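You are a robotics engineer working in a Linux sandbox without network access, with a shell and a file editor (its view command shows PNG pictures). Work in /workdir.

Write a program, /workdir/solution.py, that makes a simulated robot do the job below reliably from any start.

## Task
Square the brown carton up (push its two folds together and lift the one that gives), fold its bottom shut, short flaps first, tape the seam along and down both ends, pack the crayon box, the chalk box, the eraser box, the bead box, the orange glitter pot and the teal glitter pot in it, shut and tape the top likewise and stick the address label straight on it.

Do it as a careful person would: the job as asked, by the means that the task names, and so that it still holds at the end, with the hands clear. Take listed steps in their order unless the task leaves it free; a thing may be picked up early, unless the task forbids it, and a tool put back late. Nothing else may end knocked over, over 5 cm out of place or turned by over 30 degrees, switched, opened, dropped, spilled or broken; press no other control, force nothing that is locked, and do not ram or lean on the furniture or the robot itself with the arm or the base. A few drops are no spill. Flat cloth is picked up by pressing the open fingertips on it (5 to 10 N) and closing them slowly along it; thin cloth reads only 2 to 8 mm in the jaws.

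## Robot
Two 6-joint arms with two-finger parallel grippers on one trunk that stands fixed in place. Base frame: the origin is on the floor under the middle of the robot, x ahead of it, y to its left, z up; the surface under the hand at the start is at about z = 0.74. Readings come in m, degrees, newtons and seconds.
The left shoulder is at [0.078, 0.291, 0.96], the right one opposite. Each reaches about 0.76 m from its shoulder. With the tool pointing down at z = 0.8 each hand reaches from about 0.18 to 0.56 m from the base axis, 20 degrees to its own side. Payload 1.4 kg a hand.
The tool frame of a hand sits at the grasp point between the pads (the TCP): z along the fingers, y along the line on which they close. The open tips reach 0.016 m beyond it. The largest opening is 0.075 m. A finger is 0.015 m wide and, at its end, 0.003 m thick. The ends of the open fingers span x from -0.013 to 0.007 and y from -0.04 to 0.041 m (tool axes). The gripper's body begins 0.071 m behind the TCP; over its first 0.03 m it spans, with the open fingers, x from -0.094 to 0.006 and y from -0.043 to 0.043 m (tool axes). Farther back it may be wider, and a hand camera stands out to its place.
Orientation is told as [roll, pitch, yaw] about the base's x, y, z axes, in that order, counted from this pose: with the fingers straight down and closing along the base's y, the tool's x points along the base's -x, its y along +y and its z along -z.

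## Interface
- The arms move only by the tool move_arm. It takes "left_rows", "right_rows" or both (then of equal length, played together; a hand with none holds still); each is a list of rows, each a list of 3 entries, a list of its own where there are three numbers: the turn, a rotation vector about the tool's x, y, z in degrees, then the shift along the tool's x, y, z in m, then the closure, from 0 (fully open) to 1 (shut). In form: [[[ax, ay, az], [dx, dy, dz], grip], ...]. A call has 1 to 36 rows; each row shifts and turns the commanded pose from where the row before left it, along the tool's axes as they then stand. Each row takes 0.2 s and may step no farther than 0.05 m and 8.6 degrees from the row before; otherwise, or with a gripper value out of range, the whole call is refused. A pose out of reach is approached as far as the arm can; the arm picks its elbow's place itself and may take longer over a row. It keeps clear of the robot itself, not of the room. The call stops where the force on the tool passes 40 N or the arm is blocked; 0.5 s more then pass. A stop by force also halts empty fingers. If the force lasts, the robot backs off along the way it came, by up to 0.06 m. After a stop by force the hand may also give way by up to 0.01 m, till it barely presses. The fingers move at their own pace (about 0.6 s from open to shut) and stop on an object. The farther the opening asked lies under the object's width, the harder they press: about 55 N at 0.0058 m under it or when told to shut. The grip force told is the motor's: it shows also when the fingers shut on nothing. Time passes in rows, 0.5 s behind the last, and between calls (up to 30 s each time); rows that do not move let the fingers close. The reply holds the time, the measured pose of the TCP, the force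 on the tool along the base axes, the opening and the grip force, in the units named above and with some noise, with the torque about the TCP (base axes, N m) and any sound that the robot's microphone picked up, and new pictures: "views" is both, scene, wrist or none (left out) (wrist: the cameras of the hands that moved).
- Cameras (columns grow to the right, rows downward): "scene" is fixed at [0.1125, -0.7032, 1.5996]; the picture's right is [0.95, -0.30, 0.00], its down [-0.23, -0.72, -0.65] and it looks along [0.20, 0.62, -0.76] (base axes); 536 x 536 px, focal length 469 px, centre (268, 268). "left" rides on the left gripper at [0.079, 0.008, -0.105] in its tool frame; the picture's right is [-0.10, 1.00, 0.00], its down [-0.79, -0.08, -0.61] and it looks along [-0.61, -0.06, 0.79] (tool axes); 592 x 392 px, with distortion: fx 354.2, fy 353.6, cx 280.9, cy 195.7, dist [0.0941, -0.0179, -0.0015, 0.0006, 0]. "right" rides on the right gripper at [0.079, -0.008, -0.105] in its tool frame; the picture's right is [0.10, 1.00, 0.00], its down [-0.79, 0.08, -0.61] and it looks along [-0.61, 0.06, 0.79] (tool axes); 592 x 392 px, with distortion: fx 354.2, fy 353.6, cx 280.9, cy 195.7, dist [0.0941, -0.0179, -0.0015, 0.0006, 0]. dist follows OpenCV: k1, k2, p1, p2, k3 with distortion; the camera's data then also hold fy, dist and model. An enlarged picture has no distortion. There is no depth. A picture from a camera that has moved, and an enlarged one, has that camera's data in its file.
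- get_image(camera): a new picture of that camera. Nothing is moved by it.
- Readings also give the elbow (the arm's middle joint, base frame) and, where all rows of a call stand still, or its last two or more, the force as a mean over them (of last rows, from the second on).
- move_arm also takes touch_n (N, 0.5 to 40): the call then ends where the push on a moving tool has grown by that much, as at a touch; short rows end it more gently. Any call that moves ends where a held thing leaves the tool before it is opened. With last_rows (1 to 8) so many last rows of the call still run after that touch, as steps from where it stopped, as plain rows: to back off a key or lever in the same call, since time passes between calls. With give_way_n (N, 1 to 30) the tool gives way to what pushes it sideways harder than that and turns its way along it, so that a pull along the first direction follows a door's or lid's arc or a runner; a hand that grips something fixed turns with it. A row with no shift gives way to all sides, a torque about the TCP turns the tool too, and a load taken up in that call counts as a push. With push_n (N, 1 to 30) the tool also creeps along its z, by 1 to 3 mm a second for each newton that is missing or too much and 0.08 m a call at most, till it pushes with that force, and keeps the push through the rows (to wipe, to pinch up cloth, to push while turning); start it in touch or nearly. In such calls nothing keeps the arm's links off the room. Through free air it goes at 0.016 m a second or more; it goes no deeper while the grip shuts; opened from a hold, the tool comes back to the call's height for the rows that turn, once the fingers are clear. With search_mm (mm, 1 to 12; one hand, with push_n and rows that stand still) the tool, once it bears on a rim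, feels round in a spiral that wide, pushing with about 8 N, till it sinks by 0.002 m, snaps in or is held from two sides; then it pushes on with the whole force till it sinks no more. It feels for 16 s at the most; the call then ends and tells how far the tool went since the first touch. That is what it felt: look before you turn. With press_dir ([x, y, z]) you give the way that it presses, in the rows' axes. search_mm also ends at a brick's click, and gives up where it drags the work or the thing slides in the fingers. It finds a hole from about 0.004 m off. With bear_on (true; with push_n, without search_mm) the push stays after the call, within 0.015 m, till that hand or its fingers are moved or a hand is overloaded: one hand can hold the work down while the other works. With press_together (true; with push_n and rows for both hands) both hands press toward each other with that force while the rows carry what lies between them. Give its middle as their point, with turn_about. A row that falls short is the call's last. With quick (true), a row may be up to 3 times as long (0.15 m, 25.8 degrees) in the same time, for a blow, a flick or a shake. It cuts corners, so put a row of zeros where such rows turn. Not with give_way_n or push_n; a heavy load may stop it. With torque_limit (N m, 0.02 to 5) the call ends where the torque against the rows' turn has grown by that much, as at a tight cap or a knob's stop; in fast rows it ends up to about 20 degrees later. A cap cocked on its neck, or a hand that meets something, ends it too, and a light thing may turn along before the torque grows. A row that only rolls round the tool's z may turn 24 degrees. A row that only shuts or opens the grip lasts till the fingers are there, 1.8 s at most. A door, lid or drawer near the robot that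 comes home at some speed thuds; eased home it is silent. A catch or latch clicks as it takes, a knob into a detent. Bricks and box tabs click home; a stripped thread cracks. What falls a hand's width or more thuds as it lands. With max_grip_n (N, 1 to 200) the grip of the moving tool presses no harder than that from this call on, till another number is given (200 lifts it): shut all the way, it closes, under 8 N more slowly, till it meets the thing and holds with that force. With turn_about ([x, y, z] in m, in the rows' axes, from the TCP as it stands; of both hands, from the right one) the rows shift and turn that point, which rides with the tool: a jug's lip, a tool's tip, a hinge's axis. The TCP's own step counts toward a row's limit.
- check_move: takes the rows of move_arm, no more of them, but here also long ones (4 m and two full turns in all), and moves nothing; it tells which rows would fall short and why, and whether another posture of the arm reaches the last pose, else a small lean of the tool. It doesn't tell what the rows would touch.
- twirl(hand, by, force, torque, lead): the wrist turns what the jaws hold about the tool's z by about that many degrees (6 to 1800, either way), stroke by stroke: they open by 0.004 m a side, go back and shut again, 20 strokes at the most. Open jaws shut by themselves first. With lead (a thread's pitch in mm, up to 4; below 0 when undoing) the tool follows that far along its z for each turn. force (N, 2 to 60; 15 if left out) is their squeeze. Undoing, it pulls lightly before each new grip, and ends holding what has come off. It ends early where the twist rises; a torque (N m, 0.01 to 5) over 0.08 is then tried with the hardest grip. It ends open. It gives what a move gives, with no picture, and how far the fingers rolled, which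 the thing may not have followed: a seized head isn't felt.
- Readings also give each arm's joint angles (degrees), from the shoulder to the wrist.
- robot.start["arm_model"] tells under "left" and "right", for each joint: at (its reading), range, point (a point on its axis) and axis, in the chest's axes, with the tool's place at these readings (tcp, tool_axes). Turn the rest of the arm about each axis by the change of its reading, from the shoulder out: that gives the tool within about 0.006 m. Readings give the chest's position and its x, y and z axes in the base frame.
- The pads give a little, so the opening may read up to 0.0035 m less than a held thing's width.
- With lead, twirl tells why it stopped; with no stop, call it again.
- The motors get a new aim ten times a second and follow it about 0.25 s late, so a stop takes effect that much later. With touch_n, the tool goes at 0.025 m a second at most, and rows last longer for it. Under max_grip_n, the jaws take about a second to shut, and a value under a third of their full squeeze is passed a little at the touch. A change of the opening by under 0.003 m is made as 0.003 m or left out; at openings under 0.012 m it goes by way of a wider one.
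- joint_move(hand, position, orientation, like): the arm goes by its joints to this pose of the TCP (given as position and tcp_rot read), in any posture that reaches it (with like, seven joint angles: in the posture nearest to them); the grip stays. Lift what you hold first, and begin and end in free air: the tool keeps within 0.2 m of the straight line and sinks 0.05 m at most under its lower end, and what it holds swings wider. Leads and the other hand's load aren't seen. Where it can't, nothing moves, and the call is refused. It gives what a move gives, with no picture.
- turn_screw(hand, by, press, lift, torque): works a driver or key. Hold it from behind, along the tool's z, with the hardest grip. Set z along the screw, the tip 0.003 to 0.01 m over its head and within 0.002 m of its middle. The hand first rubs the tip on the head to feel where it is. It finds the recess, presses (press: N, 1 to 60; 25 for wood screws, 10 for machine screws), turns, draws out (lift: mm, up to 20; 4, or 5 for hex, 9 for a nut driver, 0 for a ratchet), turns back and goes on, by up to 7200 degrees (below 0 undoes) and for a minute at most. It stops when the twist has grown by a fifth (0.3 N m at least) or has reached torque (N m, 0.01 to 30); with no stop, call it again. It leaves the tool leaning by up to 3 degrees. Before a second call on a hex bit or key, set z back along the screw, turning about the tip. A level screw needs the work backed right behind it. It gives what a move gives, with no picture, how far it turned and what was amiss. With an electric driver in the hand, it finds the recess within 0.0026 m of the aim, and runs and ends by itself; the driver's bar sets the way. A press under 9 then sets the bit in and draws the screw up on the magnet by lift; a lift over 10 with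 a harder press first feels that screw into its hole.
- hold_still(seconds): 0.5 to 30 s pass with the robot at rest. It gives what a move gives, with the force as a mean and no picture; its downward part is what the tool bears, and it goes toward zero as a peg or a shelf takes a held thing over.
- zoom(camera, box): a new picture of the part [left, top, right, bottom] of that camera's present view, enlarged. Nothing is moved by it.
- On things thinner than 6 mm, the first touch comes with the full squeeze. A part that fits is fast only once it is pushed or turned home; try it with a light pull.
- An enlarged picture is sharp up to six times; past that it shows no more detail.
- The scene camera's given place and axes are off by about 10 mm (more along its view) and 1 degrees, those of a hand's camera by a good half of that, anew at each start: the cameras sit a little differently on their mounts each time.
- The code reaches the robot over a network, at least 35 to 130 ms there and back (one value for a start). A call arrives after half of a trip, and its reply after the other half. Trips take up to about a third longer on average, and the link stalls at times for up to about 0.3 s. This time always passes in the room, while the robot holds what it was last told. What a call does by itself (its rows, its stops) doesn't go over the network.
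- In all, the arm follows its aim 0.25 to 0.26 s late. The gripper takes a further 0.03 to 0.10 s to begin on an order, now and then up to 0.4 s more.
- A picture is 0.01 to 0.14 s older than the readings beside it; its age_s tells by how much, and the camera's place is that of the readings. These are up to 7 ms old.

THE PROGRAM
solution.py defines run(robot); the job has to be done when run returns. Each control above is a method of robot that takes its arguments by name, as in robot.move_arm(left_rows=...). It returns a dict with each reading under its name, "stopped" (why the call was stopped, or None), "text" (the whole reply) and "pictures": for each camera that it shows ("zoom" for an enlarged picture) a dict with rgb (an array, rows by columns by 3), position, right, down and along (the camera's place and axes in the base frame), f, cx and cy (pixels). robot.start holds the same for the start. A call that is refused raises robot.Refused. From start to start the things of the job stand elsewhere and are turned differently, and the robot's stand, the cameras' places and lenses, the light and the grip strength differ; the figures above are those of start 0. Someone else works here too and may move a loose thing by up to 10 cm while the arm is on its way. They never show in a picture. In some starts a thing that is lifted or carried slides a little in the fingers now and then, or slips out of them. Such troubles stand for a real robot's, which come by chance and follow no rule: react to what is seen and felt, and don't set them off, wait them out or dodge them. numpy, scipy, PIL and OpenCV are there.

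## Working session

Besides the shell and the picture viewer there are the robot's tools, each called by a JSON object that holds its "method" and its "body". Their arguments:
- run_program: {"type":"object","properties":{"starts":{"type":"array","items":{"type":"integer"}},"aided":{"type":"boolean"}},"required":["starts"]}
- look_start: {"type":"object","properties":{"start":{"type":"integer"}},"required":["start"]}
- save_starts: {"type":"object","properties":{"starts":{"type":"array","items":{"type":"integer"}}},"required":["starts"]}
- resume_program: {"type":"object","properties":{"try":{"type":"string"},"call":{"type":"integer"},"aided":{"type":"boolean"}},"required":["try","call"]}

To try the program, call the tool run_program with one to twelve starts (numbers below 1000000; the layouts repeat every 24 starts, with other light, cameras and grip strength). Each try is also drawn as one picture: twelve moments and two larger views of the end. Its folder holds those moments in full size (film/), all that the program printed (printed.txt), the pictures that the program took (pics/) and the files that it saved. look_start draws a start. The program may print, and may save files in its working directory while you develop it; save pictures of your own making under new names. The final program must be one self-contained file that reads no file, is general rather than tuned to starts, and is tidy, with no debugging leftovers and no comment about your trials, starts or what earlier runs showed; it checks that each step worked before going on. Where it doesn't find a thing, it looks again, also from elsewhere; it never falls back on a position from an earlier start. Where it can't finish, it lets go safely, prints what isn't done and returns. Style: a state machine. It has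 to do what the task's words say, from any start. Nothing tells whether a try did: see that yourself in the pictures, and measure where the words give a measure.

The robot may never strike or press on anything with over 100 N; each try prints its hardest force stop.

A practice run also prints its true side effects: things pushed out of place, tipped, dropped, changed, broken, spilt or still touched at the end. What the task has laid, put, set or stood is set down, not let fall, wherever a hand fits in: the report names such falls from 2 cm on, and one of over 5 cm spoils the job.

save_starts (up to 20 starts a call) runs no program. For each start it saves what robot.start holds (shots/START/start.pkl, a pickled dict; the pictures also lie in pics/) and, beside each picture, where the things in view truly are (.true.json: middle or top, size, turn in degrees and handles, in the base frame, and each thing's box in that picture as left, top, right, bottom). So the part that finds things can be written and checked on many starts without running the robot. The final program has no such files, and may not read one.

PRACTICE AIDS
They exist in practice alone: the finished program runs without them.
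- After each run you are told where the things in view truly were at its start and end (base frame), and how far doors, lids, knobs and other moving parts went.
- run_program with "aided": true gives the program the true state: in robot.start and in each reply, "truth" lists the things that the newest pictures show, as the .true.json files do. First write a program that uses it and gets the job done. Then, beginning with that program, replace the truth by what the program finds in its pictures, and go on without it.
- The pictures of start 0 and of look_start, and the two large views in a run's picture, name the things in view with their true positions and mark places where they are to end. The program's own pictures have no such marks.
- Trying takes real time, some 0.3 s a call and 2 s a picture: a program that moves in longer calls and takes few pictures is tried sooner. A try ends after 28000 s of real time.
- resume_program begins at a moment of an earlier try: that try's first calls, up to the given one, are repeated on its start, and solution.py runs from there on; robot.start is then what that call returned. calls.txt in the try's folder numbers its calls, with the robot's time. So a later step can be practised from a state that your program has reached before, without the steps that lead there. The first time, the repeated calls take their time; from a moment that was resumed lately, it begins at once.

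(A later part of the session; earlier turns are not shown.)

```bash
cd /workdir && ls runs | tail -8; ls runs/044_start14 runs/044_start14/film | head -70; cat runs/044_start14/log.txt | cut -c1-250; ls tmp | head -50
```

```text
037_start14
038_start14
039_start14
040_start14
041_start14
042_start14
043_start14
044_start14
runs/044_start14:
calls.txt
ck_0180_creased.pkl
film
film.png
log.txt
pics
printed.txt
s0155_down.jpg
s0157_0.035.jpg
s0159_0.022.jpg
s0161_0.012.jpg
s0163_off.jpg
s0171_down.jpg
s0173_0.035.jpg
s0175_0.022.jpg
s0177_0.012.jpg
s0179_off.jpg
solution.py

runs/044_start14/film:
00_222s.png
01_222s.png
02_237s.png
03_237s.png
04_249s.png
05_249s.png
06_264s.png
07_264s.png
08_282s.png
09_282s.png
10_282s.png
11_282s.png
left (-90, 0, np.float64(0.030000000000000013), 0) 11.306953086349463
#154 t248 down l (314,57,905) e(2,1,32) r(0,-2,0) f(3,-2,-14) w55
   #155 down  Kb:-10 Fb:-2 Lb:91 Rb:67 Kt:2 Lt:-1 Kw:92 Lw:88 in (375,-5,901) -24.0 F (341,-72,863) tilt 89
    tube (375,-3,864) yaw -24 axis (4,0,-100) th 88 n9 res 0.7
#156 t249 0.035 l (312,59,906) e(10,-2,33) r(-1,-3,1) f(1,-3,-10) w35
0.4
   #157 0.035  Kb:-10 Fb:-2 Lb:87 Rb:66 Lt:-1 Kw:92 Lw:88 in (379,-3,901) -24.0 F (348,-73,861) tilt 90
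    tube (382,-5,861) yaw -24 axis (0,0,-100) th 88 n8 res 0.8
#158 t251 0.022 l (310,60,906) e(13,-4,33) r(-1,-5,1) f(1,-2,-10) w22
0.3
   #159 0.022  Kb:-10 Fb:-2 Lb:86 Rb:66 Lt:-1 Kw:92 Lw:88 in (383,-5,901) -24.0 F (352,-75,861) tilt 90
    tube (386,-6,861) yaw -24 axis (0,0,-100) th 88 n8 res 0.7
#160 t252 0.012 l (308,60,906) e(16,-5,32) r(-2,-5,1) f(0,-2,-9) w12
0.4
   #161 0.012  Kb:-10 Fb:-2 Lb:86 Rb:66 Lt:-1 Kw:92 Lw:88 in (386,-6,901) -24.0 F (355,-76,861) tilt 90
    tube (389,-7,861) yaw -24 axis (0,0,-100) th 88 n8 res 0.8
   #163 off  Kb:-10 Fb:-2 Lb:63 Rb:66 Lt:-1 Kw:92 Lw:88 Rw:88 in (386,-6,901) -24.0 F (354,-76,861) tilt 90
    tube (389,-7,861) yaw -24 axis (0,0,-100) th 88 n9 res 0.7
right (90, 16, np.float64(0.030000000000000013), 0) 7.879682999547738
#170 t270 down r (450,-70,878) e(-5,0,5) r(0,1,0) f(1,1,-6) w55
   #171 down  Kb:-10 Fb:-2 Rb:123 Ft:-0 Rt:1 Kw:93 Rw:87 in (386,-5,901) -24.0 F (354,-76,861) tilt 90
    tube (389,-7,861) yaw -24 axis (0,0,-100) th 87 n8 res 0.7
#172 t272 0.035 r (458,-71,878) e(-6,2,4) r(1,0,0) f(0,-1,-1) w33
1.8
   #173 0.035  Kb:-10 Fb:-1 Rb:134 Ft:-0 Rt:1 Kw:93 Rw:87 in (386,-7,901) -22.0 F (358,-79,861) tilt 90
    tube (390,-9,861) yaw -22 axis (0,0,-100) th 87 n8 res 1.3
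  #174 t274 move_arm !! stopped in row 3 (right hand): the held thing left the tool; the commanded pose is now the measured one stopped in row 3 (right hand): the held thing left the tool; the commanded pose is now the measured one
#174 t274 0.022 r (465,-74,878) e(0,0,0) r(0,0,0) f(0,0,0) w21
3.3
   #175 0.022  Kb:-10 Fb:-1 Rb:148 Ft:-0 Rt:1 Kw:93 Rw:87 in (388,-8,901) -21.0 F (359,-80,861) tilt 90
    tube (391,-10,861) yaw -21 axis (0,0,-100) th 87 n8 res 0.9
  #176 t275 move_arm !! stopped in row 3 (right hand): the held thing left the tool; the commanded pose is now the measured one stopped in row 3 (right hand): the held thing left the tool; the commanded pose is now the measured one
#176 t275 0.012 r (472,-76,878) e(0,0,0) r(0,0,0) f(0,0,0) w12
3.8
   #177 0.012  Kb:-10 Fb:-1 Rb:163 Ft:-0 Rt:1 Kw:93 Rw:87 in (389,-10,901) -21.0 F (362,-81,861) tilt 90
    tube (393,-11,861) yaw -21 axis (0,0,-100) th 87 n8 res 0.9
   #179 off  Kb:-10 Fb:-1 Lb:63 Rb:103 Rt:1 Kw:93 Rw:87 in (395,-13,901) -19.0 F (369,-85,861) tilt 90
    tube (398,-14,861) yaw -19 axis (0,0,-100) th 87 n8 res 0.8
== creased #180 t282 wall 36
end #180 t282 wall 36
lib.py
m.png
scenes0.png
scenes1.png
scenes2.png
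scenes3.png
z.png
```

View /workdir/start0/pics/000_scene.png

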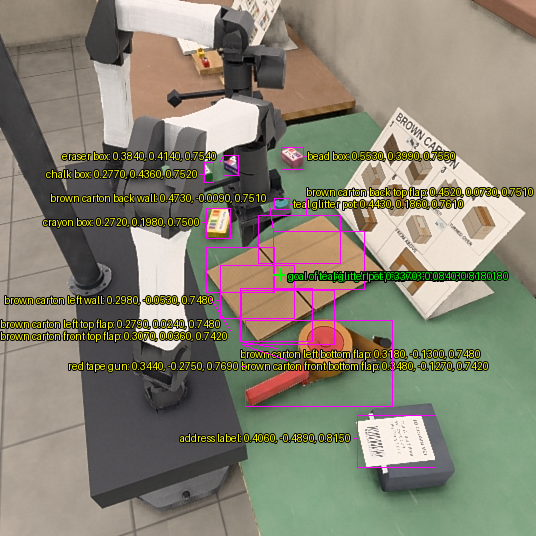

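```bash
cd /workdir
cat > dev/e34.py <<'E'
def straddle(C, roll, az, x, y, h, tilt, w):
    R=pointing(C.pose.yaw+90+az,tilt,roll); n=R[:,1]*np.sign(R[:,1]@C.pose.R[:,1])
    return tip_at(C.pose@vec(x,y,.0425+h)+n*w/2,R),1-w/WIDEST,n
def persist(body,hand,way,**k):
    for e in way:
        for _ in range(3):
            if body.move(**{hand:e},**k): break
def experiment(job, body, state):
    C=upright(true_carton(job.C,'start')); body.obstacles['carton']=C.hull
    keys=[(.045,.09,30,.075),(.045,.045,30,.075),(.045,-.006,30,.075),(.02,-.006,35,.075),(0,-.006,40,.07),(-.011,.0,35,.06),(-.017,.002,25,.045),(-.02,-.007,12,.04)]
    best=None
    for roll in (90,-90):
      for az in (-20,-10,0,10):
        W=[straddle(C,roll,az,.06,*k) for k in keys]; q=body.right.angles(stack([w[0] for w in W]))
        pt=C.on_flap(NEAR,100,.035,0)
        way,room=body.orient('left',[(pt,[C.flap(LEFT),C.flap(RIGHT)],[C.wall(NEAR)])]*len(keys),q)
        rr=room_in_joints(q); log(roll,az,ints(rr),'left',round(room),ints(rotvec(way[0].R@DOWN.T)))
        s=min(rr.min(),room,10)-.1*abs(az)
        if best is None or s>best[0]: best=(s,W,way[3].R,roll,az)
    _,W,RL,roll,az=best; log(roll,az)
    L=[tip_at(C.on_flap(NEAR,a,.035),RL) for a in (45,70,103)]
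    body.travel('left',L[0].shifted(.06*Z),1); body.move(left=L[0].shifted(.015*Z)); body.settle('left')
    body.move(left=[L[1],(L[2],-3*Z)],speed=.06); arms('near',['left'])
    body.obstacles.pop('carton'); body.obstacles['c']=C.hull
    body.travel('right',W[0][0],0); body.settle('right'); body.move(right=W[1][0]); arms('over'); true_carton(C,'over'); checkpoint('over')
    for k in range(2,len(keys)):
        P,g,n=W[k]; f=-2*Z*(k<5)+(k>2)*3.5*C.flap_frame(LEFT,1,(0,0,0,40,45,55,75,95)[k]).R[:,0]
        persist(body,'right',[[(P,g,f),(P,g,f)]],speed=.05); arms(k); true_carton(C,k)
    job.W=W; job.L=L; checkpoint('long1')
E
dev/b.sh dev/e34.py runs/043_start14/ck_0148_shorts.pkl
```

```text
resume: runs/043_start14/ck_0148_shorts.pkl
```

{"method": "resume_program", "body": {"try": "043_start14", "call": 148, "aided": true}}

```text
start 14: the program ran to its end; ended at 268 s after 25 calls; force stops 0; side effects: mailing left bottom is still touched; mailing right bottom is still touched; mailing back bottom is still touched; picture: runs/045_start14/film.png
truly, at the start (base frame, m): brown carton middle [0.458, 0.111, 0.742], turned -97.0 degrees; crayon box middle [0.397, 0.357, 0.75], turned -139.0 degrees; brown carton inside top [0.419, 0.116, 0.818], turned -97.0 degrees; chalk box middle [0.515, 0.395, 0.752], turned -133.0 degrees; eraser box middle [0.652, 0.281, 0.754], turned -88.0 degrees; bead box middle [0.668, 0.488, 0.755], turned 157.0 degrees; orange glitter pot middle [0.612, 0.379, 0.761], turned -89.0 degrees; teal glitter pot middle [0.458, 0.507, 0.761], turned 27.0 degrees; address label middle [0.58, -0.406, 0.815], turned -89.0 degrees; brown carton back bottom flap middle [0.357, -0.027, 0.751], turned to 0.0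 degrees (shut 90.0, open 0.0); brown carton back wall middle [0.44, -0.037, 0.751], turned to 178.0 degrees (shut 90.0, open 0.0); brown carton front bottom flap middle [0.375, 0.122, 0.742], turned to 0.0 degrees (shut 90.0, open 0.0); brown carton left bottom flap middle [0.383, 0.151, 0.748], turned to 0.0 degrees (shut 90.0, open 0.0); brown carton left wall middle [0.462, 0.141, 0.748], turned to 2.0 degrees (shut 90.0, open 0.0); brown carton back top flap middle [0.523, -0.048, 0.751], turned to 0.0 degrees (shut 90.0, open 0.0); brown carton front top flap middle [0.542, 0.101, 0.742], turned to 0.0 degrees (shut 90.0, open 0.0)
truly, at the end (base frame, m): brown carton middle [0.274, -0.089, 0.861], turned -46.0 degrees; crayon box middle [0.397, 0.357, 0.75], turned -139.0 degrees; brown carton inside top [0.33, -0.036, 0.901], turned -46.0 degrees; chalk box middle [0.515, 0.395, 0.752], turned -133.0 degrees; eraser box middle [0.652, 0.281, 0.754], turned -88.0 degrees; bead box middle [0.668, 0.488, 0.755], turned 157.0 degrees; orange glitter pot middle [0.612, 0.379, 0.761], turned -89.0 degrees; teal glitter pot middle [0.458, 0.507, 0.761], turned 27.0 degrees; address label middle [0.58, -0.406, 0.815], turned -89.0 degrees; brown carton left bottom flap middle [0.282, 0.012, 0.893], turned to 105.1 degrees (shut 90.0, open 0.0); brown carton back bottom flap middle [0.39, 0.013, 0.945], turned to -1.3 degrees (shut 90.0, open 0.0); brown carton left wall middle [0.258, 0.039, 0.861], turned to 87.4 degrees (shut 90.0, open 0.0); brown carton right bottom flap middle [0.381, -0.087, 0.898], turned to 98.0 degrees (shut 90.0, open 0.0); brown carton back wall middle [0.39, 0.013, 0.861], turned to 92.6 degrees (shut 90.0, open 0.0); brown carton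 right wall middle [0.406, -0.115, 0.861], turned to 87.4 degrees (shut 90.0, open 0.0); brown carton front bottom flap middle [0.273, -0.089, 0.945], turned to -1.4 degrees (shut 90.0, open 0.0)
truly, parts that move: brown carton back bottom flap turns from 90 (shut) to 0 (open) degrees: 0 at the start, -10.2 to 8 on the way, -1.3 at the end; brown carton back wall turns from 90 (shut) to 0 (open) degrees: 178 at the start, 87.5 to 178 on the way, 92.6 at the end; brown carton front bottom flap turns from 90 (shut) to 0 (open) degrees: 0 at the start, -1.5 to 0 on the way, -1.4 at the end; brown carton left bottom flap turns from 90 (shut) to 0 (open) degrees: 0 at the start, 0 to 116.9 on the way, 105.1 at the end; brown carton left wall turns from 90 (shut) to 0 (open) degrees: 2 at the start, 2 to 92.5 on the way, 87.4 at the end; brown carton back top flap turns from 90 (shut) to 0 (open) degrees: 0 at the start, 0 to 0 on the way, 0 at the end; brown carton front top flap turns from 90 (shut) to 0 (open) degrees: 0 at the start, 0 to 0.7 on the way, 0.7 at the end; brown carton right bottom flap turns from 90 (shut) to 0 (open) degrees: 122.6 at the start, 66.6 to 122.6 on the way, 98 at the end
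```

```bash
cd /workdir && dev/l.sh 4 0.55
```

```text
/workdir/runs/045_start14
   #149 start  in (375,-5,901) -24.0 F (344,-75,861) tilt 90
    tube (378,-6,861) yaw -24 axis (0,0,-100) th 87 n1 res 0.0
90 -20 (30,41,40,42,43,44,46,30) left 14 (-21,-57,-36)
90 -10 (25,37,48,52,53,54,46,28) left 14 (-21,-57,-36)
90 0 (17,32,43,54,53,55,42,25) left 14 (-21,-57,-36)
90 10 (-6,24,37,47,47,48,36,22) left 15 (8,-31,-147)
-90 -20 (25,25,25,24,23,22,21,21) left 14 (-21,-57,-36)
-90 -10 (15,15,15,14,13,12,11,11) left 16 (-14,-51,-84)
-90 0 (4,4,4,3,2,1,-1,0) left 16 (-14,-51,-84)
-90 10 (-7,-7,-7,-8,-9,-11,-12,-11) left 16 (-14,-51,-84)
90 0
#155 t249 near l (317,18,902) e(4,-4,3) r(0,0,0) f(1,-2,-5) w0
#160 t258 over l (316,19,899) e(4,-3,0) r(0,0,-1) f(-1,0,-3) w0 | r (459,36,955) e(-6,-4,-13) r(-2,2,0) f(2,0,1) w75
   #161 over  Kb:-10 Fb:-2 Lb:108 Rb:68 Kw:93 Lw:87 Rw:87 in (365,-7,907) -24.0 F (337,-78,866) tilt 89
    tube (371,-9,868) yaw -24 axis (9,-1,-100) th 87 n8 res 0.7
== over #161 t258 wall 23
#162 t260 2 l (317,18,901) e(4,-3,1) r(0,0,0) f(-2,0,-3) w0 | r (466,41,915) e(2,1,-1) r(0,-1,0) f(0,0,-3) w75
   #163 2  Kb:-7 Fb:-1 Lb:108 Rb:106 Lt:-1 Kw:90 Lw:90 Rw:90 in (378,-9,901) -24.0 F (346,-79,861) tilt 90
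    tube (379,-9,861) yaw -25 axis (0,0,-100) th 90 n9 res 0.9
#164 t262 3 l (317,18,899) e(4,-3,0) r(0,0,0) f(-2,1,-2) w0 | r (450,10,914) e(-4,-6,-5) r(-1,2,0) f(0,-2,-2) w75
   #165 3  Kb:-0 Fb:-1 Lb:107 Rb:110 Kw:88 Lw:92 Rw:92 in (365,-27,901) -33.0 F (323,-91,861) tilt 90
    tube (362,-25,861) yaw -33 axis (0,0,-100) th 92 n8 res 0.6
#166 t264 4 l (316,18,899) e(4,-4,0) r(0,0,-1) f(-3,2,-1) w0 | r (437,-9,914) e(-7,-2,-6) r(-1,2,0) f(-1,-3,-1) w70
   #167 4  Kb:8 Lb:106 Rb:112 Lt:-1 Kw:88 Lw:92 Rw:92 in (353,-39,901) -37.0 F (307,-101,861) tilt 90
    tube (350,-37,861) yaw -37 axis (0,0,-100) th 92 n8 res 0.8
#168 t265 5 l (315,17,899) e(3,-5,0) r(0,0,-1) f(-3,2,-1) w0 | r (428,-21,915) e(-11,-3,-5) r(-1,2,0) f(0,-3,-1) w60
   #169 5  Kb:6 Lb:106 Rb:102 Lt:-1 Kw:88 Lw:92 Rw:92 in (341,-44,901) -43.0 F (288,-100,861) tilt 90
    tube (339,-41,861) yaw -43 axis (0,0,-100) th 92 n8 res 0.8
#170 t266 6 l (315,17,899) e(3,-5,0) r(0,0,-1) f(-3,2,-1) w0 | r (429,-27,914) e(-5,1,-1) r(1,0,0) f(-1,-1,-5) w45
   #171 6  Kb:2 Fb:-1 Lb:105 Rb:94 Kw:91 Lw:89 Rw:89 in (330,-41,901) -46.0 F (274,-94,861) tilt 90
    tube (331,-42,861) yaw -46 axis (0,0,-100) th 89 n8 res 0.6
#172 t268 7 l (315,17,899) e(3,-4,-1) r(0,0,-1) f(-3,2,-1) w0 | r (434,-24,907) e(1,7,7) r(2,-1,0) f(-1,-1,-6) w40
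   #173 7  Kb:-1 Fb:-1 Lb:105 Rb:98 Kw:93 Lw:87 Rw:87 in (330,-36,901) -46.0 F (274,-89,861) tilt 90
    tube (332,-38,861) yaw -46 axis (0,0,-100) th 87 n8 res 0.5
== long1 #173 t268 wall 39
end #173 t268 wall 39
```

View /workdir/tmp/m.png

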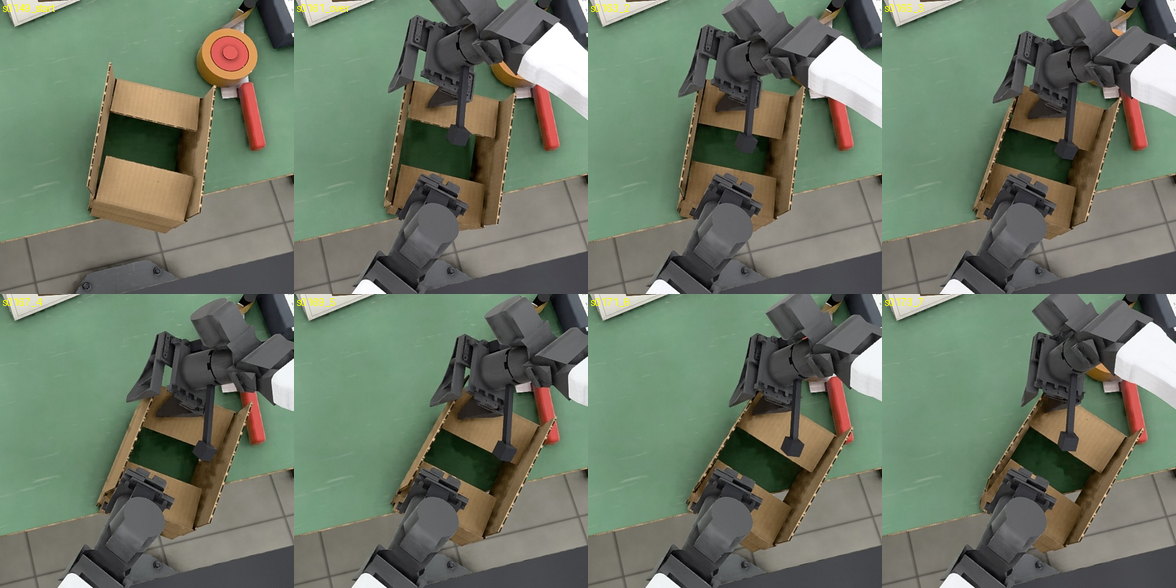

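```bash
cd /workdir; cat dev/layouts.py; python3 dev/layouts.py; cat dev/off.py dev/ortho.py
```

```text
import json,glob,sys,numpy as np
def layout(n):
    T={}
    for f in sorted(glob.glob(f'/workdir/shots/{n}/pics/*.true.json')):
        for t in json.load(open(f))['things']: T.setdefault(t['name'],t)
    return T
if __name__=='__main__':
  for n in range(24):
    T=layout(n); c=T['brown carton inside']; y=np.radians(c['yaw']); m=np.array(c['top'][:2])+.075*np.array([np.cos(y),np.sin(y)])+.04*np.array([-np.sin(y),np.cos(y)])
    g=T.get('red tape gun'); l=T.get('address label')
    R=np.array([[np.cos(y),-np.sin(y)],[np.sin(y),np.cos(y)]])
    goods=' '.join('%s(%d,%d)'%((k[:2],)+tuple(100*np.array(T[k]['centre'][:2]))) for k in ['crayon box','chalk box','eraser box','bead box','orange glitter pot','teal glitter pot'] if k in T)
    print('%2d flat(%d,%d)%4d'%(n,100*m[0],100*m[1],c['yaw']),'grip(%d,%d)%d'%(100*g['handles'][0][0],100*g['handles'][0][1],g['yaw']) if g else '-','lab(%d,%d)%d'%(100*l['centre'][0],100*l['centre'][1],l['yaw']) if l else '-',goods)
 0 flat(40,-2)  14 grip(25,-30)9 lab(40,-48)-103 cr(27,19) ch(27,43) er(38,41) be(55,39) or(44,27) te(44,18)
 1 flat(50,-2) -26 grip(38,-26)-2 lab(48,-48)-86 cr(40,36) ch(74,25) er(51,34) be(46,20) or(36,23) te(30,35)
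 2 flat(37,14) -61 - lab(28,-34)-81 cr(29,41) ch(50,41) er(54,53) be(39,40) or(45,52) te(52,22)
 3 flat(44,11) -70 - lab(54,-38)-65 cr(68,9) ch(49,37) er(60,26) be(57,48) or(69,29) te(64,37)
 4 flat(43,-4)-108 - lab(37,-46)-71 cr(52,48) ch(66,34) er(50,23) be(60,20) or(40,22) te(52,33)
 5 flat(43,7)-110 - lab(46,-35)-74 cr(48,37) ch(50,57) er(63,46) be(38,49) or(61,33) te(72,27)
 6 flat(40,4) -90 - lab(37,-37)-90 cr(31,31) ch(52,44) er(61,30) be(43,46) or(57,1) te(52,31)
 7 flat(51,3) -87 - lab(45,-41)-70 cr(57,31) ch(53,46) er(65,21) be(45,30) or(36,37) te(73,39)
 8 flat(49,5)-102 - lab(51,-41)-100 cr(40,32) ch(35,45) er(52,33) be(61,45) or(72,28) te(44,42)
 9 flat(44,9)-114 - lab(34,-39)-108 cr(31,28) ch(35,39) er(47,35) be(45,45) or(65,13) te(65,31)
10 flat(43,-9)-124 - lab(41,-50)-78 cr(58,32) ch(42,41) er(30,5) be(37,15) or(58,17) te(34,31)
11 flat(50,-4) -91 - lab(60,-51)-61 cr(52,21) ch(57,34) er(74,29) be(73,13) or(40,39) te(65,18)
12 flat(39,12) -90 grip(37,-20)2 lab(42,-32)-90 cr(58,18) ch(35,50) er(68,38) be(46,54) or(45,36) te(46,46)
13 flat(32,0) -94 - lab(40,-45)-65 cr(34,30) ch(31,41) er(56,1) be(54,36) or(50,13) te(56,27)
14 flat(44,3) -97 - lab(57,-40)-89 cr(39,35) ch(51,39) er(65,28) be(66,48) or(61,37) te(45,50)
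15 flat(51,2) -68 grip(43,-26)1 lab(46,-44)-110 cr(43,29) ch(42,40) er(69,6) be(67,42) or(71,18) te(61,33)
16 flat(33,-5) -96 - lab(31,-51)-82 cr(50,32) ch(35,24) er(56,16) or(46,17) te(28,18)
17 flat(49,7) -80 - lab(51,-37)-65 cr(63,48) ch(47,43) er(73,28) be(49,55) or(75,50) te(57,36)
18 flat(53,14)  -8 - lab(44,-36)-122 cr(46,33) ch(46,45) er(60,40) be(55,53) or(69,48) te(34,49)
19 flat(28,-1)-102 - lab(43,-43)-104 cr(57,18) ch(30,45) er(23,35) be(55,29) or(32,21) te(42,18)
20 flat(44,10) -94 grip(38,-18)2 lab(55,-35)-74 cr(65,12) ch(44,49) er(71,47) be(71,33) or(59,42) te(42,37)
21 flat(49,0) -69 - lab(44,-42)-94 cr(48,32) ch(35,29) er(38,42) be(48,42) or(63,34) te(66,43)
22 flat(38,-4)-109 grip(35,-36)15 lab(48,-50)-113 cr(45,21) ch(28,25) er(62,-1) be(42,42) or(58,15) te(46,33)
23 flat(36,5)-117 - lab(43,-36)-81 cr(34,30) ch(30,45) er(47,30) be(54,51) or(48,40) te(68,42)
import sys,json,glob,pickle; sys.path.insert(0,'/workdir/tmp')
from lib import *
np.set_printoptions(precision=3, suppress=True, linewidth=200)
class FakeRobot:
    def __init__(s,n=12): s.start=pickle.load(open('/workdir/shots/%d/start.pkl'%n,'rb'))
def fake_body():
    b=Body(FakeRobot())
    for h,a in b.arms.items(): a.q=a.aim=a.angles(PARK[h])
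    return b
def truth(n):
    T={}
    for f in sorted(glob.glob('/workdir/shots/%d/pics/*.true.json'%n)):
        j=json.load(open(f))
        for t in (j['things'] if isinstance(j,dict) else j): T[t['name']]=t
    return T
import sys,pickle,json; sys.path.insert(0,'/workdir/src')
from cam import *
from PIL import Image, ImageDraw
xs=np.arange(1.0,.1,-.004); ys=np.arange(.75,-.7,-.004)
G=np.stack(np.meshgrid(xs,ys,indexing='ij'),-1); G=np.concatenate([G,np.full(G.shape[:2]+(1,),.74)],-1)
W=Image.new('RGB',(len(ys)*4,len(xs)*6))
for s in range(24):
    d=pickle.load(open(f'shots/{s}/start.pkl','rb')); c=Camera(d['pictures']['scene']); px=c.project(G)
    im=c.sample(px); im[~c.shows(px)]=0; im=Image.fromarray(im.astype(np.uint8)); dr=ImageDraw.Draw(im)
    for x in (.2,.4,.6,.8): dr.line([(0,(1-x)/.004),(400,(1-x)/.004)],fill=(255,255,255) if x!=.6 else (255,0,0))
    dr.line([(.75/.004,0),(.75/.004,300)],fill=(255,255,255)); dr.text((3,3),str(s),fill=(255,255,0))
    W.paste(im,((s%4)*len(ys),(s//4)*len(xs)))
W.save('tmp/z.png')
```

```bash
cd /workdir && cat > dev/ortho2.py <<'E'
import sys; sys.path.insert(0,'/workdir/dev')
from off import *
from PIL import Image, ImageDraw
st=.004; G=grid((.1,-.7),(1.0,.75),st,.74)[::-1,::-1]
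W=Image.new('RGB',(G.shape[1]*4,G.shape[0]*6))
for s in range(24):
    d=pickle.load(open(f'/workdir/shots/{s}/start.pkl','rb')); c=Camera(d['pictures']['scene']); px=c.project(G)
    im=c.sample(px); im[~c.shows(px)]=0; im=Image.fromarray(im.astype(np.uint8)); dr=ImageDraw.Draw(im)
    for x in (.2,.3,.4,.6,.8): dr.line([(0,(1-x)/st),(400,(1-x)/st)],fill=(255,255,255) if x!=.3 else (255,0,0))
    dr.line([(.75/st,0),(.75/st,300)],fill=(255,255,255)); dr.text((3,3),str(s)+' '+str(np.round(c.pose.p,2)),fill=(255,255,0))
    W.paste(im,((s%4)*G.shape[1],(s//4)*G.shape[0]))
W.save('/workdir/tmp/z.png'); print(W.size)
E
python3 dev/ortho2.py
```

```text
(1452, 1350)
```

View /workdir/tmp/z.png

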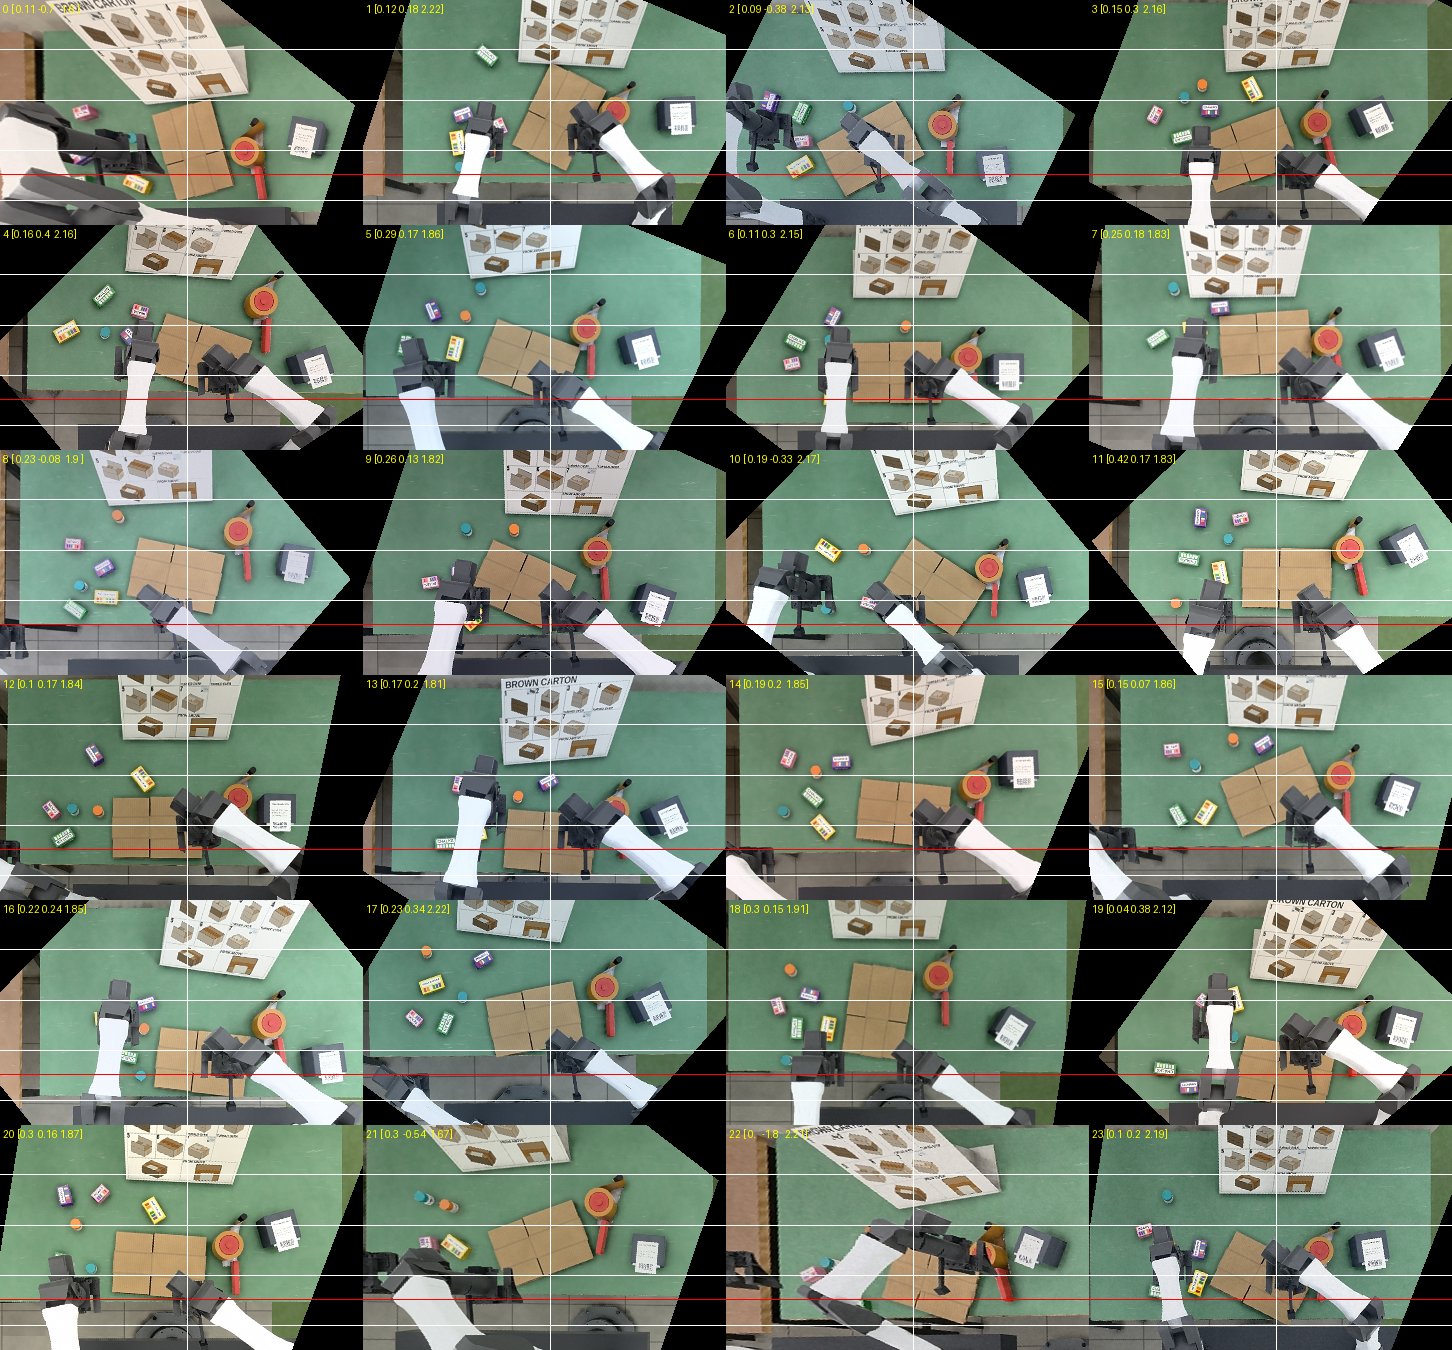

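```bash
cd /workdir
cat src/*.py > tmp/lib.py; cat > dev/reach7.py <<'E'
import sys; sys.path.insert(0,'/workdir/dev')
from off import *
exec(open('/workdir/dev/gunlib.py').read())
b=fake_body(); r=b.right
for al in (0,15):
  H=gun_grip(1,al).inverse(); holding(r,H)
  print('al',al)
  for x in (.40,.44,.48,.52):
    for y in (-.06,0,.06):
      row=[]
      for yaw in (0,-15,-25,-35,-45,-60):
        res=[]
        for top in (.91,.837):
            B=level(x,y,top,yaw+180)
            W=[gun_on(B,px,pz,th)@H.inverse() for px,pz,th in ((-.122,-.05,-25),(-.12,.01,-10),(-.1,.012,10),(0,.012,25),(.11,.012,45),(.122,-.05,58),(.122,-.05,35))]
            e=b.ease('right',stack(W),[block(BASE,(.2,-1,.5),(1,1,.74))],width=.022); res.append('%3d@%d'%(e.min(),e.argmin()))
        row.append('/'.join(res))
      print(x,y,' | '.join(row))
E
python3 dev/reach7.py
```

```text
al 0
0.4 -0.06  -6@5/-131@5 |   1@5/-34@5 |   5@5/-16@5 |   6@5/-53@5 |  13@5/-43@5 |  25@5/-34@5
0.4 0 -11@0/-46@5 |   9@5/-16@5 |   5@5/-53@5 |   6@5/-53@5 |  13@5/-43@5 |  24@5/-34@5
0.4 0.06 -24@0/-21@5 |   9@5/-53@5 |   5@5/-53@5 |   6@5/-53@5 |  13@5/-43@5 |  23@5/-34@5
0.44 -0.06 -34@0/-88@5 |   2@5/-32@5 |  11@0/-15@5 |  17@5/-35@5 |  22@5/-34@5 |  30@5/-34@5
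0.44 0 -42@0/-38@5 |  10@0/-15@5 |  17@5/-39@5 |  19@5/-35@5 |  22@5/-34@5 |  29@5/-34@5
0.44 0.06 -55@0/-49@0 |   8@0/-43@5 |  19@5/-39@5 |  19@5/-35@5 |  22@5/-34@5 |  27@5/-34@5
0.48 -0.06 -67@0/-60@0 | -22@0/-27@5 |  11@0/-14@5 |  17@5/-35@5 |  22@5/-35@5 |  33@5/-27@5
0.48 0 -75@0/-69@0 | -26@0/-20@0 |  17@0/-35@5 |  22@5/-35@5 |  29@5/-35@5 |  33@5/-25@5
0.48 0.06 -89@0/-82@0 | -35@0/-35@5 |  16@0/-35@5 |  28@5/-35@5 |  37@5/-35@5 |  32@5/-23@5
0.52 -0.06 -102@0/-96@0 | -55@0/-48@0 | -21@0/-15@0 |  18@5/-35@5 |  23@5/-30@5 |  34@5/  5@5
0.52 0 -111@0/-105@0 | -59@0/-52@0 | -23@0/-35@5 |  23@5/-35@5 |  30@5/-26@5 |  37@5/  8@5
0.52 0.06 -124@0/-118@0 | -67@0/-61@0 | -29@0/-35@5 |  24@0/-35@5 |  38@5/-24@5 |  34@5/ 10@5
al 15
0.4 -0.06 -95@0/-75@0 | -20@0/-39@5 |   9@0/-39@5 |  15@0/-39@5 |  15@5/-39@5 |  12@5/ -8@5
0.4 0 -82@0/-64@0 | -15@0/-39@5 |  15@0/-39@5 |  15@5/-39@5 |  15@5/-39@5 |  12@5/ -8@5
0.4 0.06 -83@0/-66@0 | -18@0/-39@5 |  15@5/-39@5 |  15@5/-39@5 |  15@5/-39@5 |   9@5/ -8@5
0.44 -0.06 -133@0/-114@0 | -51@0/-39@5 |  -3@0/-39@5 |  15@0/-39@5 |  21@0/-14@5 |  17@5/ -4@5
0.44 0 -120@0/-102@0 | -46@0/-39@5 |   6@0/-39@5 |  21@0/-39@5 |  26@5/-14@5 |  16@5/ -4@5
0.44 0.06 -119@0/-102@0 | -49@0/-39@5 |   0@0/-39@5 |  23@5/-39@5 |  25@5/-14@5 |   6@5/ -4@5
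0.48 -0.06 -174@0/-154@0 | -85@0/-68@0 | -39@0/-23@0 |  15@0/-10@5 |  22@0/ -4@5 |  21@5/  6@5
0.48 0 -160@0/-141@0 | -79@0/-63@0 | -36@0/-20@0 |  19@0/-10@5 |  28@0/ -4@5 |  20@5/  6@5
0.48 0.06 -158@0/-141@0 | -82@0/-67@0 | -39@0/-24@0 |  16@0/-10@5 |  30@5/ -4@5 |  -4@5/  6@5
0.52 -0.06 -217@0/-197@0 | -121@0/-104@0 | -72@0/-56@0 | -29@0/-14@0 |  22@0/  1@5 |  26@5/ 23@5
0.52 0 -203@0/-184@0 | -115@0/-98@0 | -68@0/-53@0 | -26@0/-11@0 |  28@0/  1@5 |  24@5/ 24@5
0.52 0.06 -200@0/-182@0 | -118@0/-102@0 | -71@0/-56@0 | -28@0/-14@0 |  26@1/  1@5 | -16@5/ -3@5
```

```bash
cd /workdir
python3 - <<'E'
import re
p='/workdir/src/d_body.py'; s=open(p).read()
old=s[s.index("        steps = {hand: [] for hand in paths}\n        for k in range(count):"):s.index("    def send(self")]
new='''        steps, origins = {hand: [] for hand in paths}, []
        for k in range(count):
            spans = {hand: (commands[hand][k - 1][0] if k else self.arms[hand].sent, commands[hand][k][0])
                     for hand in paths}
            parts = int(max(max(norm(b.p - a.p) / .0495, norm(rotvec(a.R.T @ b.R)) / 8.5)
                            for a, b in spans.values())) + 1
            origins += [k] * parts
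            for hand, (a, b) in spans.items():
                steps[hand] += [(a.toward(b, (n + 1) / parts),) + commands[hand][k][1:] for n in range(parts)]
        for first in range(0, len(origins), 36):
            if self.send({hand: rows[first:first + 36] for hand, rows in steps.items()}, options):
                continue
            emptied = re.search(r"row (\\d+).*the held thing left", self.interrupted)
            if not emptied:
                return False
            done = origins[min(first + int(emptied.group(1)), len(origins)) - 1]
            return self.play({hand: path[min(done, len(path) - 1):] for hand, path in paths.items()}, **options)
        return True

'''
s=s.replace(old,new)
s=s.replace("np.minimum(enough, 12)","np.minimum(enough, 4 + arm.weight)")
s=s.replace('''    def park(self, *hands):''','''    def approach(self, hand, pose, grip=None, back=.05):
        """Travel to where a straight run along the fingers leads to the pose."""
        for _ in range(3):
            if self.travel(hand, drawn_back(pose, back), grip):
                return self.settle(hand)
        raise Trouble(f"the {hand} arm is held up: {self.interrupted}")

    def park(self, *hands):''')
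open(p,'w').write(s)
p='/workdir/src/a_head.py'; s=open(p).read()
s=s.replace("from collections import namedtuple\n","import re\nfrom collections import namedtuple\n"); open(p,'w').write(s)
p='/workdir/src/b_arm.py'; s=open(p).read()
s=s.replace('''class Arm:''','''def drawn_back(pose, distance):
    return pose.shifted(-distance * pose.R[:, 2])


def closure(width):
    return float(np.clip(1 - width / WIDEST, 0, 1))


class Arm:''').replace("self.grip = float(np.clip(1 - self.width / WIDEST, 0, 1))","self.grip = closure(self.width)"); open(p,'w').write(s)
E
cat > dev/flaps.py <<'E'
FREE = np.zeros(3)
def over(C, x, y, h):
    return C.pose @ vec(x, y, HINGE_HEIGHT[NEAR] + h)
def mark(body, C):
    body.obstacles = {k: v for k, v in body.obstacles.items() if not k.startswith('c') or k == 'card'}
    body.obstacles.update({'carton%d' % k: b for k, b in enumerate(C.panels)})
def fold_shorts(body, C):
    angles = (0, 15, 30, 45, 60, 75, 90, 105, 115); hands = dict(zip(HANDS, (NEAR, FAR)))
    st = fold_steps(C, (NEAR, FAR), angles); mark(body, C)
    ways, room = body.orient_both({h: st[s] for h, s in hands.items()}); log('room', room)
    for h in HANDS: body.approach(h, ways[h][0], 1, .03)
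    body.move(ways['left'][0], ways['right'][0])
    body.move(*[[(P, 2.7 * min(a / 30, 1) * C.flap_frame(s, 1, a).R[:, 0]) for P, a in zip(ways[h][1:], angles)] for h, s in hands.items()], speed=.06)
    arms('shorts')
    body.move(*[[(P, FREE) for P in ways[h][-2:3:-1]] + [drawn_back(ways[h][3], .06)] for h in HANDS], speed=.12)
def straddle(C, roll, az, y, h, tilt, w, x=.07):
    R = pointing(C.pose.yaw + 90 + az, tilt, roll); n = R[:, 1] * np.sign(R[:, 1] @ C.pose.R[:, 1])
    return tip_at(over(C, x, y, h) + n * w / 2, R)
def fold_longs(body, C, dbg=lambda t: None):
    mark(body, C); U = C.pose.R[:, 1]
    keys = [(.058, .09, 40, .075), (.058, -.008, 40, .075), (.073, -.008, 43, .06), (.073, -.008, 47, .016)]
    half = C.folded([LEFT], 45); shut = C.folded([LEFT], 90)
    up = [C.flap(LEFT), C.flap(RIGHT)]; wall = [C.wall(NEAR)]; hf = [half.flap(LEFT)]
    steps = [(over(C, -.068, -.005, .075), up, wall), (over(C, -.068, -.005, -.008), up, wall), (over(C, -.068, -.005, -.008), up[1:] + hf, wall),
             (over(C, -.08, -.012, .085), up[1:] + hf, wall), (over(C, -.08, .03, .085), up[1:], hf), (over(C, -.08, .03, .052), up[1:], hf), (over(C, -.08, .03, .002), up[1:], wall)]
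    best = None
    for roll in (90, -90):
        W = [straddle(C, roll, 0, *k) for k in keys]; W.append(drawn_back(W[-1], .11)); q = body.right.angles(stack(W))
        L, room = body.orient('left', steps, q[[4, 1, 3, 3, 3, 3, 4]]); rr = room_in_joints(q); log(roll, ints(rr), 'left', round(room))
        if best is None or min(rr.min(), room) > best[0]: best = (min(rr.min(), room), W, L)
    _, W, L = best
    body.approach('left', L[0], 1, .02); body.move(left=[L[0], (L[1], -2.5 * Z)], speed=.07)
    body.approach('right', W[0], 0, .03); body.move(right=[W[0], (W[1], -2.5 * Z)], speed=.07); dbg('both')
    body.move(L[2], [(W[2], closure(.06))], speed=.04); dbg('wall')
    body.move(right=[(W[2].toward(W[3], k), closure(.06 + k * (.016 - .06)), -3.5 * Z) for k in np.linspace(.2, 1, 5)] + [W[3]]); dbg('pinched')
    body.move(left=[(L[3], FREE), L[4]], speed=.1); body.move(left=(L[5], -3.5 * Z), speed=.05); dbg('taken')
    body.move(right=[(closure(.024), FREE), W[4]], speed=.1); dbg('out')
    body.move(left=[(L[6], -6 * Z), -10 * Z], speed=.06); dbg('left shut')
    angles = (0, 15, 30, 45, 60, 75, 92); mark(body, shut)
    st = [(shut.on_flap(RIGHT, a, .058 - .006 * a / 90, .035) - (k == 0) * .025 * U, [], [shut.flap(RIGHT, 1, a), shut.wall(RIGHT)]) for k, a in enumerate((0,) + angles)]
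    R, room = body.orient('right', st, [body.left.q] * len(st)); log('right', round(room))
    body.approach('right', R[0], 1, .03)
    body.move(right=[R[0]] + [(P, 4 * min(a / 40, 1) * C.flap_frame(RIGHT, 1, a).R[:, 0]) for P, a in zip(R[1:], angles)], speed=.06); dbg('right shut')
    body.move([(L[5], FREE), L[4], drawn_back(L[4], .04)], [(R[5], FREE), R[3], drawn_back(R[3], .06)], speed=.12)
E
cat dev/flaps.py > dev/e35.py; cat >> dev/e35.py <<'E'
def experiment(job, body, state):
    C=upright(true_carton(standing(.43,0,-20),'start'))
    G=level(.48,.03,C.pose.p[2],-55); P=body.left.pose; body.left.lead=np.zeros(6); Q=G@C.pose.inverse()@P; log('room',body.left.room(Q),body.left.room(Q.shifted(.07*Z)))
    body.move(left=[P.shifted(.012*Z),Q.shifted(.012*Z),Q,0,0,0,drawn_back(Q,.07)],speed=.1)
    C=upright(true_carton(C._replace(pose=G),'put')); job.C=C; checkpoint('put')
    fold_shorts(body,C); C=upright(true_carton(C,'shorts')); job.C=C; mark(body,C); body.park('right'); checkpoint('shorts')
    def dbg(t): arms(t); true_carton(C,t)
    fold_longs(body,C,dbg); job.C=upright(true_carton(C,'done')); checkpoint('longs')
E
dev/b.sh dev/e35.py runs/041_start14/ck_0123_off.pkl
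```

```text
resume: runs/041_start14/ck_0123_off.pkl
```

{"method": "resume_program", "body": {"try": "041_start14", "call": 123, "aided": true}}

```text
start 14: the program ran to its end; ended at 192 s after 1 calls; force stops 0; side effects: mailing back bottom is still touched; picture: runs/046_start14/film.png
truly, at the start (base frame, m): brown carton middle [0.458, 0.111, 0.742], turned -97.0 degrees; crayon box middle [0.397, 0.357, 0.75], turned -139.0 degrees; brown carton inside top [0.419, 0.116, 0.818], turned -97.0 degrees; chalk box middle [0.515, 0.395, 0.752], turned -133.0 degrees; eraser box middle [0.652, 0.281, 0.754], turned -88.0 degrees; bead box middle [0.668, 0.488, 0.755], turned 157.0 degrees; orange glitter pot middle [0.612, 0.379, 0.761], turned -89.0 degrees; teal glitter pot middle [0.458, 0.507, 0.761], turned 27.0 degrees; address label middle [0.58, -0.406, 0.815], turned -89.0 degrees; brown carton back bottom flap middle [0.357, -0.027, 0.751], turned to 0.0 degrees (shut 90.0, open 0.0); brown carton back wall middle [0.44, -0.037, 0.751], turned to 178.0 degrees (shut 90.0, open 0.0); brown carton front bottom flap middle [0.375, 0.122, 0.742], turned to 0.0 degrees (shut 90.0, open 0.0); brown carton left bottom flap middle [0.383, 0.151, 0.748], turned to 0.0 degrees (shut 90.0, open 0.0); brown carton left wall middle [0.462, 0.141, 0.748], turned to 2.0 degrees (shut 90.0, open 0.0); brown carton back top flap middle [0.523, -0.048, 0.751], turned to 0.0 degrees (shut 90.0, open 0.0); brown carton front top flap middle [0.542, 0.101, 0.742], turned to 0.0 degrees (shut 90.0, open 0.0)
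truly, at the end (base frame, m): brown carton middle [0.408, -0.082, 0.866], turned -20.0 degrees; crayon box middle [0.397, 0.357, 0.75], turned -139.0 degrees; brown carton inside top [0.434, -0.009, 0.904], turned -20.0 degrees; chalk box middle [0.515, 0.395, 0.752], turned -133.0 degrees; eraser box middle [0.652, 0.281, 0.754], turned -88.0 degrees; bead box middle [0.668, 0.488, 0.755], turned 157.0 degrees; orange glitter pot middle [0.612, 0.379, 0.761], turned -89.0 degrees; teal glitter pot middle [0.458, 0.507, 0.761], turned 27.0 degrees; address label middle [0.58, -0.406, 0.815], turned -89.0 degrees; brown carton back bottom flap middle [0.462, 0.072, 0.945], turned to -11.4 degrees (shut 90.0, open 0.0); brown carton left bottom flap middle [0.335, 0.028, 0.945], turned to 1.2 degrees (shut 90.0, open 0.0); brown carton back wall middle [0.458, 0.063, 0.862], turned to 89.8 degrees (shut 90.0, open 0.0); brown carton right bottom flap middle [0.535, -0.043, 0.943], turned to -0.0 degrees (shut 90.0, open 0.0); brown carton left wall middle [0.333, 0.026, 0.865], turned to 90.2 degrees (shut 90.0, open 0.0); brown carton front bottom flap middle [0.409, -0.08, 0.95], turned to 0.0 degrees (shut 90.0, open 0.0); brown carton right wall middle [0.534, -0.045, 0.863], turned to 90.2 degrees (shut 90.0, open 0.0)
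truly, parts that move: brown carton back bottom flap turns from 90 (shut) to 0 (open) degrees: 0 at the start, -11.4 to 0 on the way, -11.4 at the end; brown carton back wall turns from 90 (shut) to 0 (open) degrees: 178 at the start, 89.8 to 178 on the way, 89.8 at the end; brown carton front bottom flap turns from 90 (shut) to 0 (open) degrees: 0 at the start, 0 to 0 on the way, 0 at the end; brown carton left bottom flap turns from 90 (shut) to 0 (open) degrees: 0 at the start, 0 to 1.2 on the way, 1.2 at the end; brown carton left wall turns from 90 (shut) to 0 (open) degrees: 2 at the start, 2 to 90.2 on the way, 90.2 at the end; brown carton back top flap turns from 90 (shut) to 0 (open) degrees: 0 at the start, 0 to 0 on the way, 0 at the end; brown carton front top flap turns from 90 (shut) to 0 (open) degrees: 0 at the start, 0 to 0 on the way, 0 at the end; brown carton right bottom flap turns from 90 (shut) to 0 (open) degrees: -0 at the start, -0 to -0 on the way, -0 at the end
failed: .py", line 588, in move
    raise Trouble(f"the {hand} arm cannot reach")
<run_path>.Trouble: the left arm cannot reach
```

```bash
cd /workdir && dev/l.sh 4 0.55
```

```text
/workdir/runs/046_start14
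   #124 start  Kb:-11 Fb:0 Lb:1 Rb:-0 Kw:90 Lw:90 Rw:90 in (434,-9,904) -20.0 F (408,-82,866) tilt 91
    tube (433,-9,864) yaw -19 axis (-2,-2,-100) th 90 n8 res 0.5
room -26.47076413732786 -54.838328312754044
Traceback (most recent call last):
  File "solution.py", line 1149, in run
    experiment(job, job.body, state)
    ~~~~~~~~~~^^^^^^^^^^^^^^^^^^^^^^
  File "solution.py", line 1231, in experiment
    body.move(left=[P.shifted(.012*Z),Q.shifted(.012*Z),Q,0,0,0,drawn_back(Q,.07)],speed=.1)
    ~~~~~~~~~^^^^^^^^^^^^^^^^^^^^^^^^^^^^^^^^^^^^^^^^^^^^^^^^^^^^^^^^^^^^^^^^^^^^^^^^^^^^^^^
  File "solution.py", line 588, in move
    raise Trouble(f"the {hand} arm cannot reach")
<run_path>.Trouble: the left arm cannot reach

end #124 t191 wall 1
```

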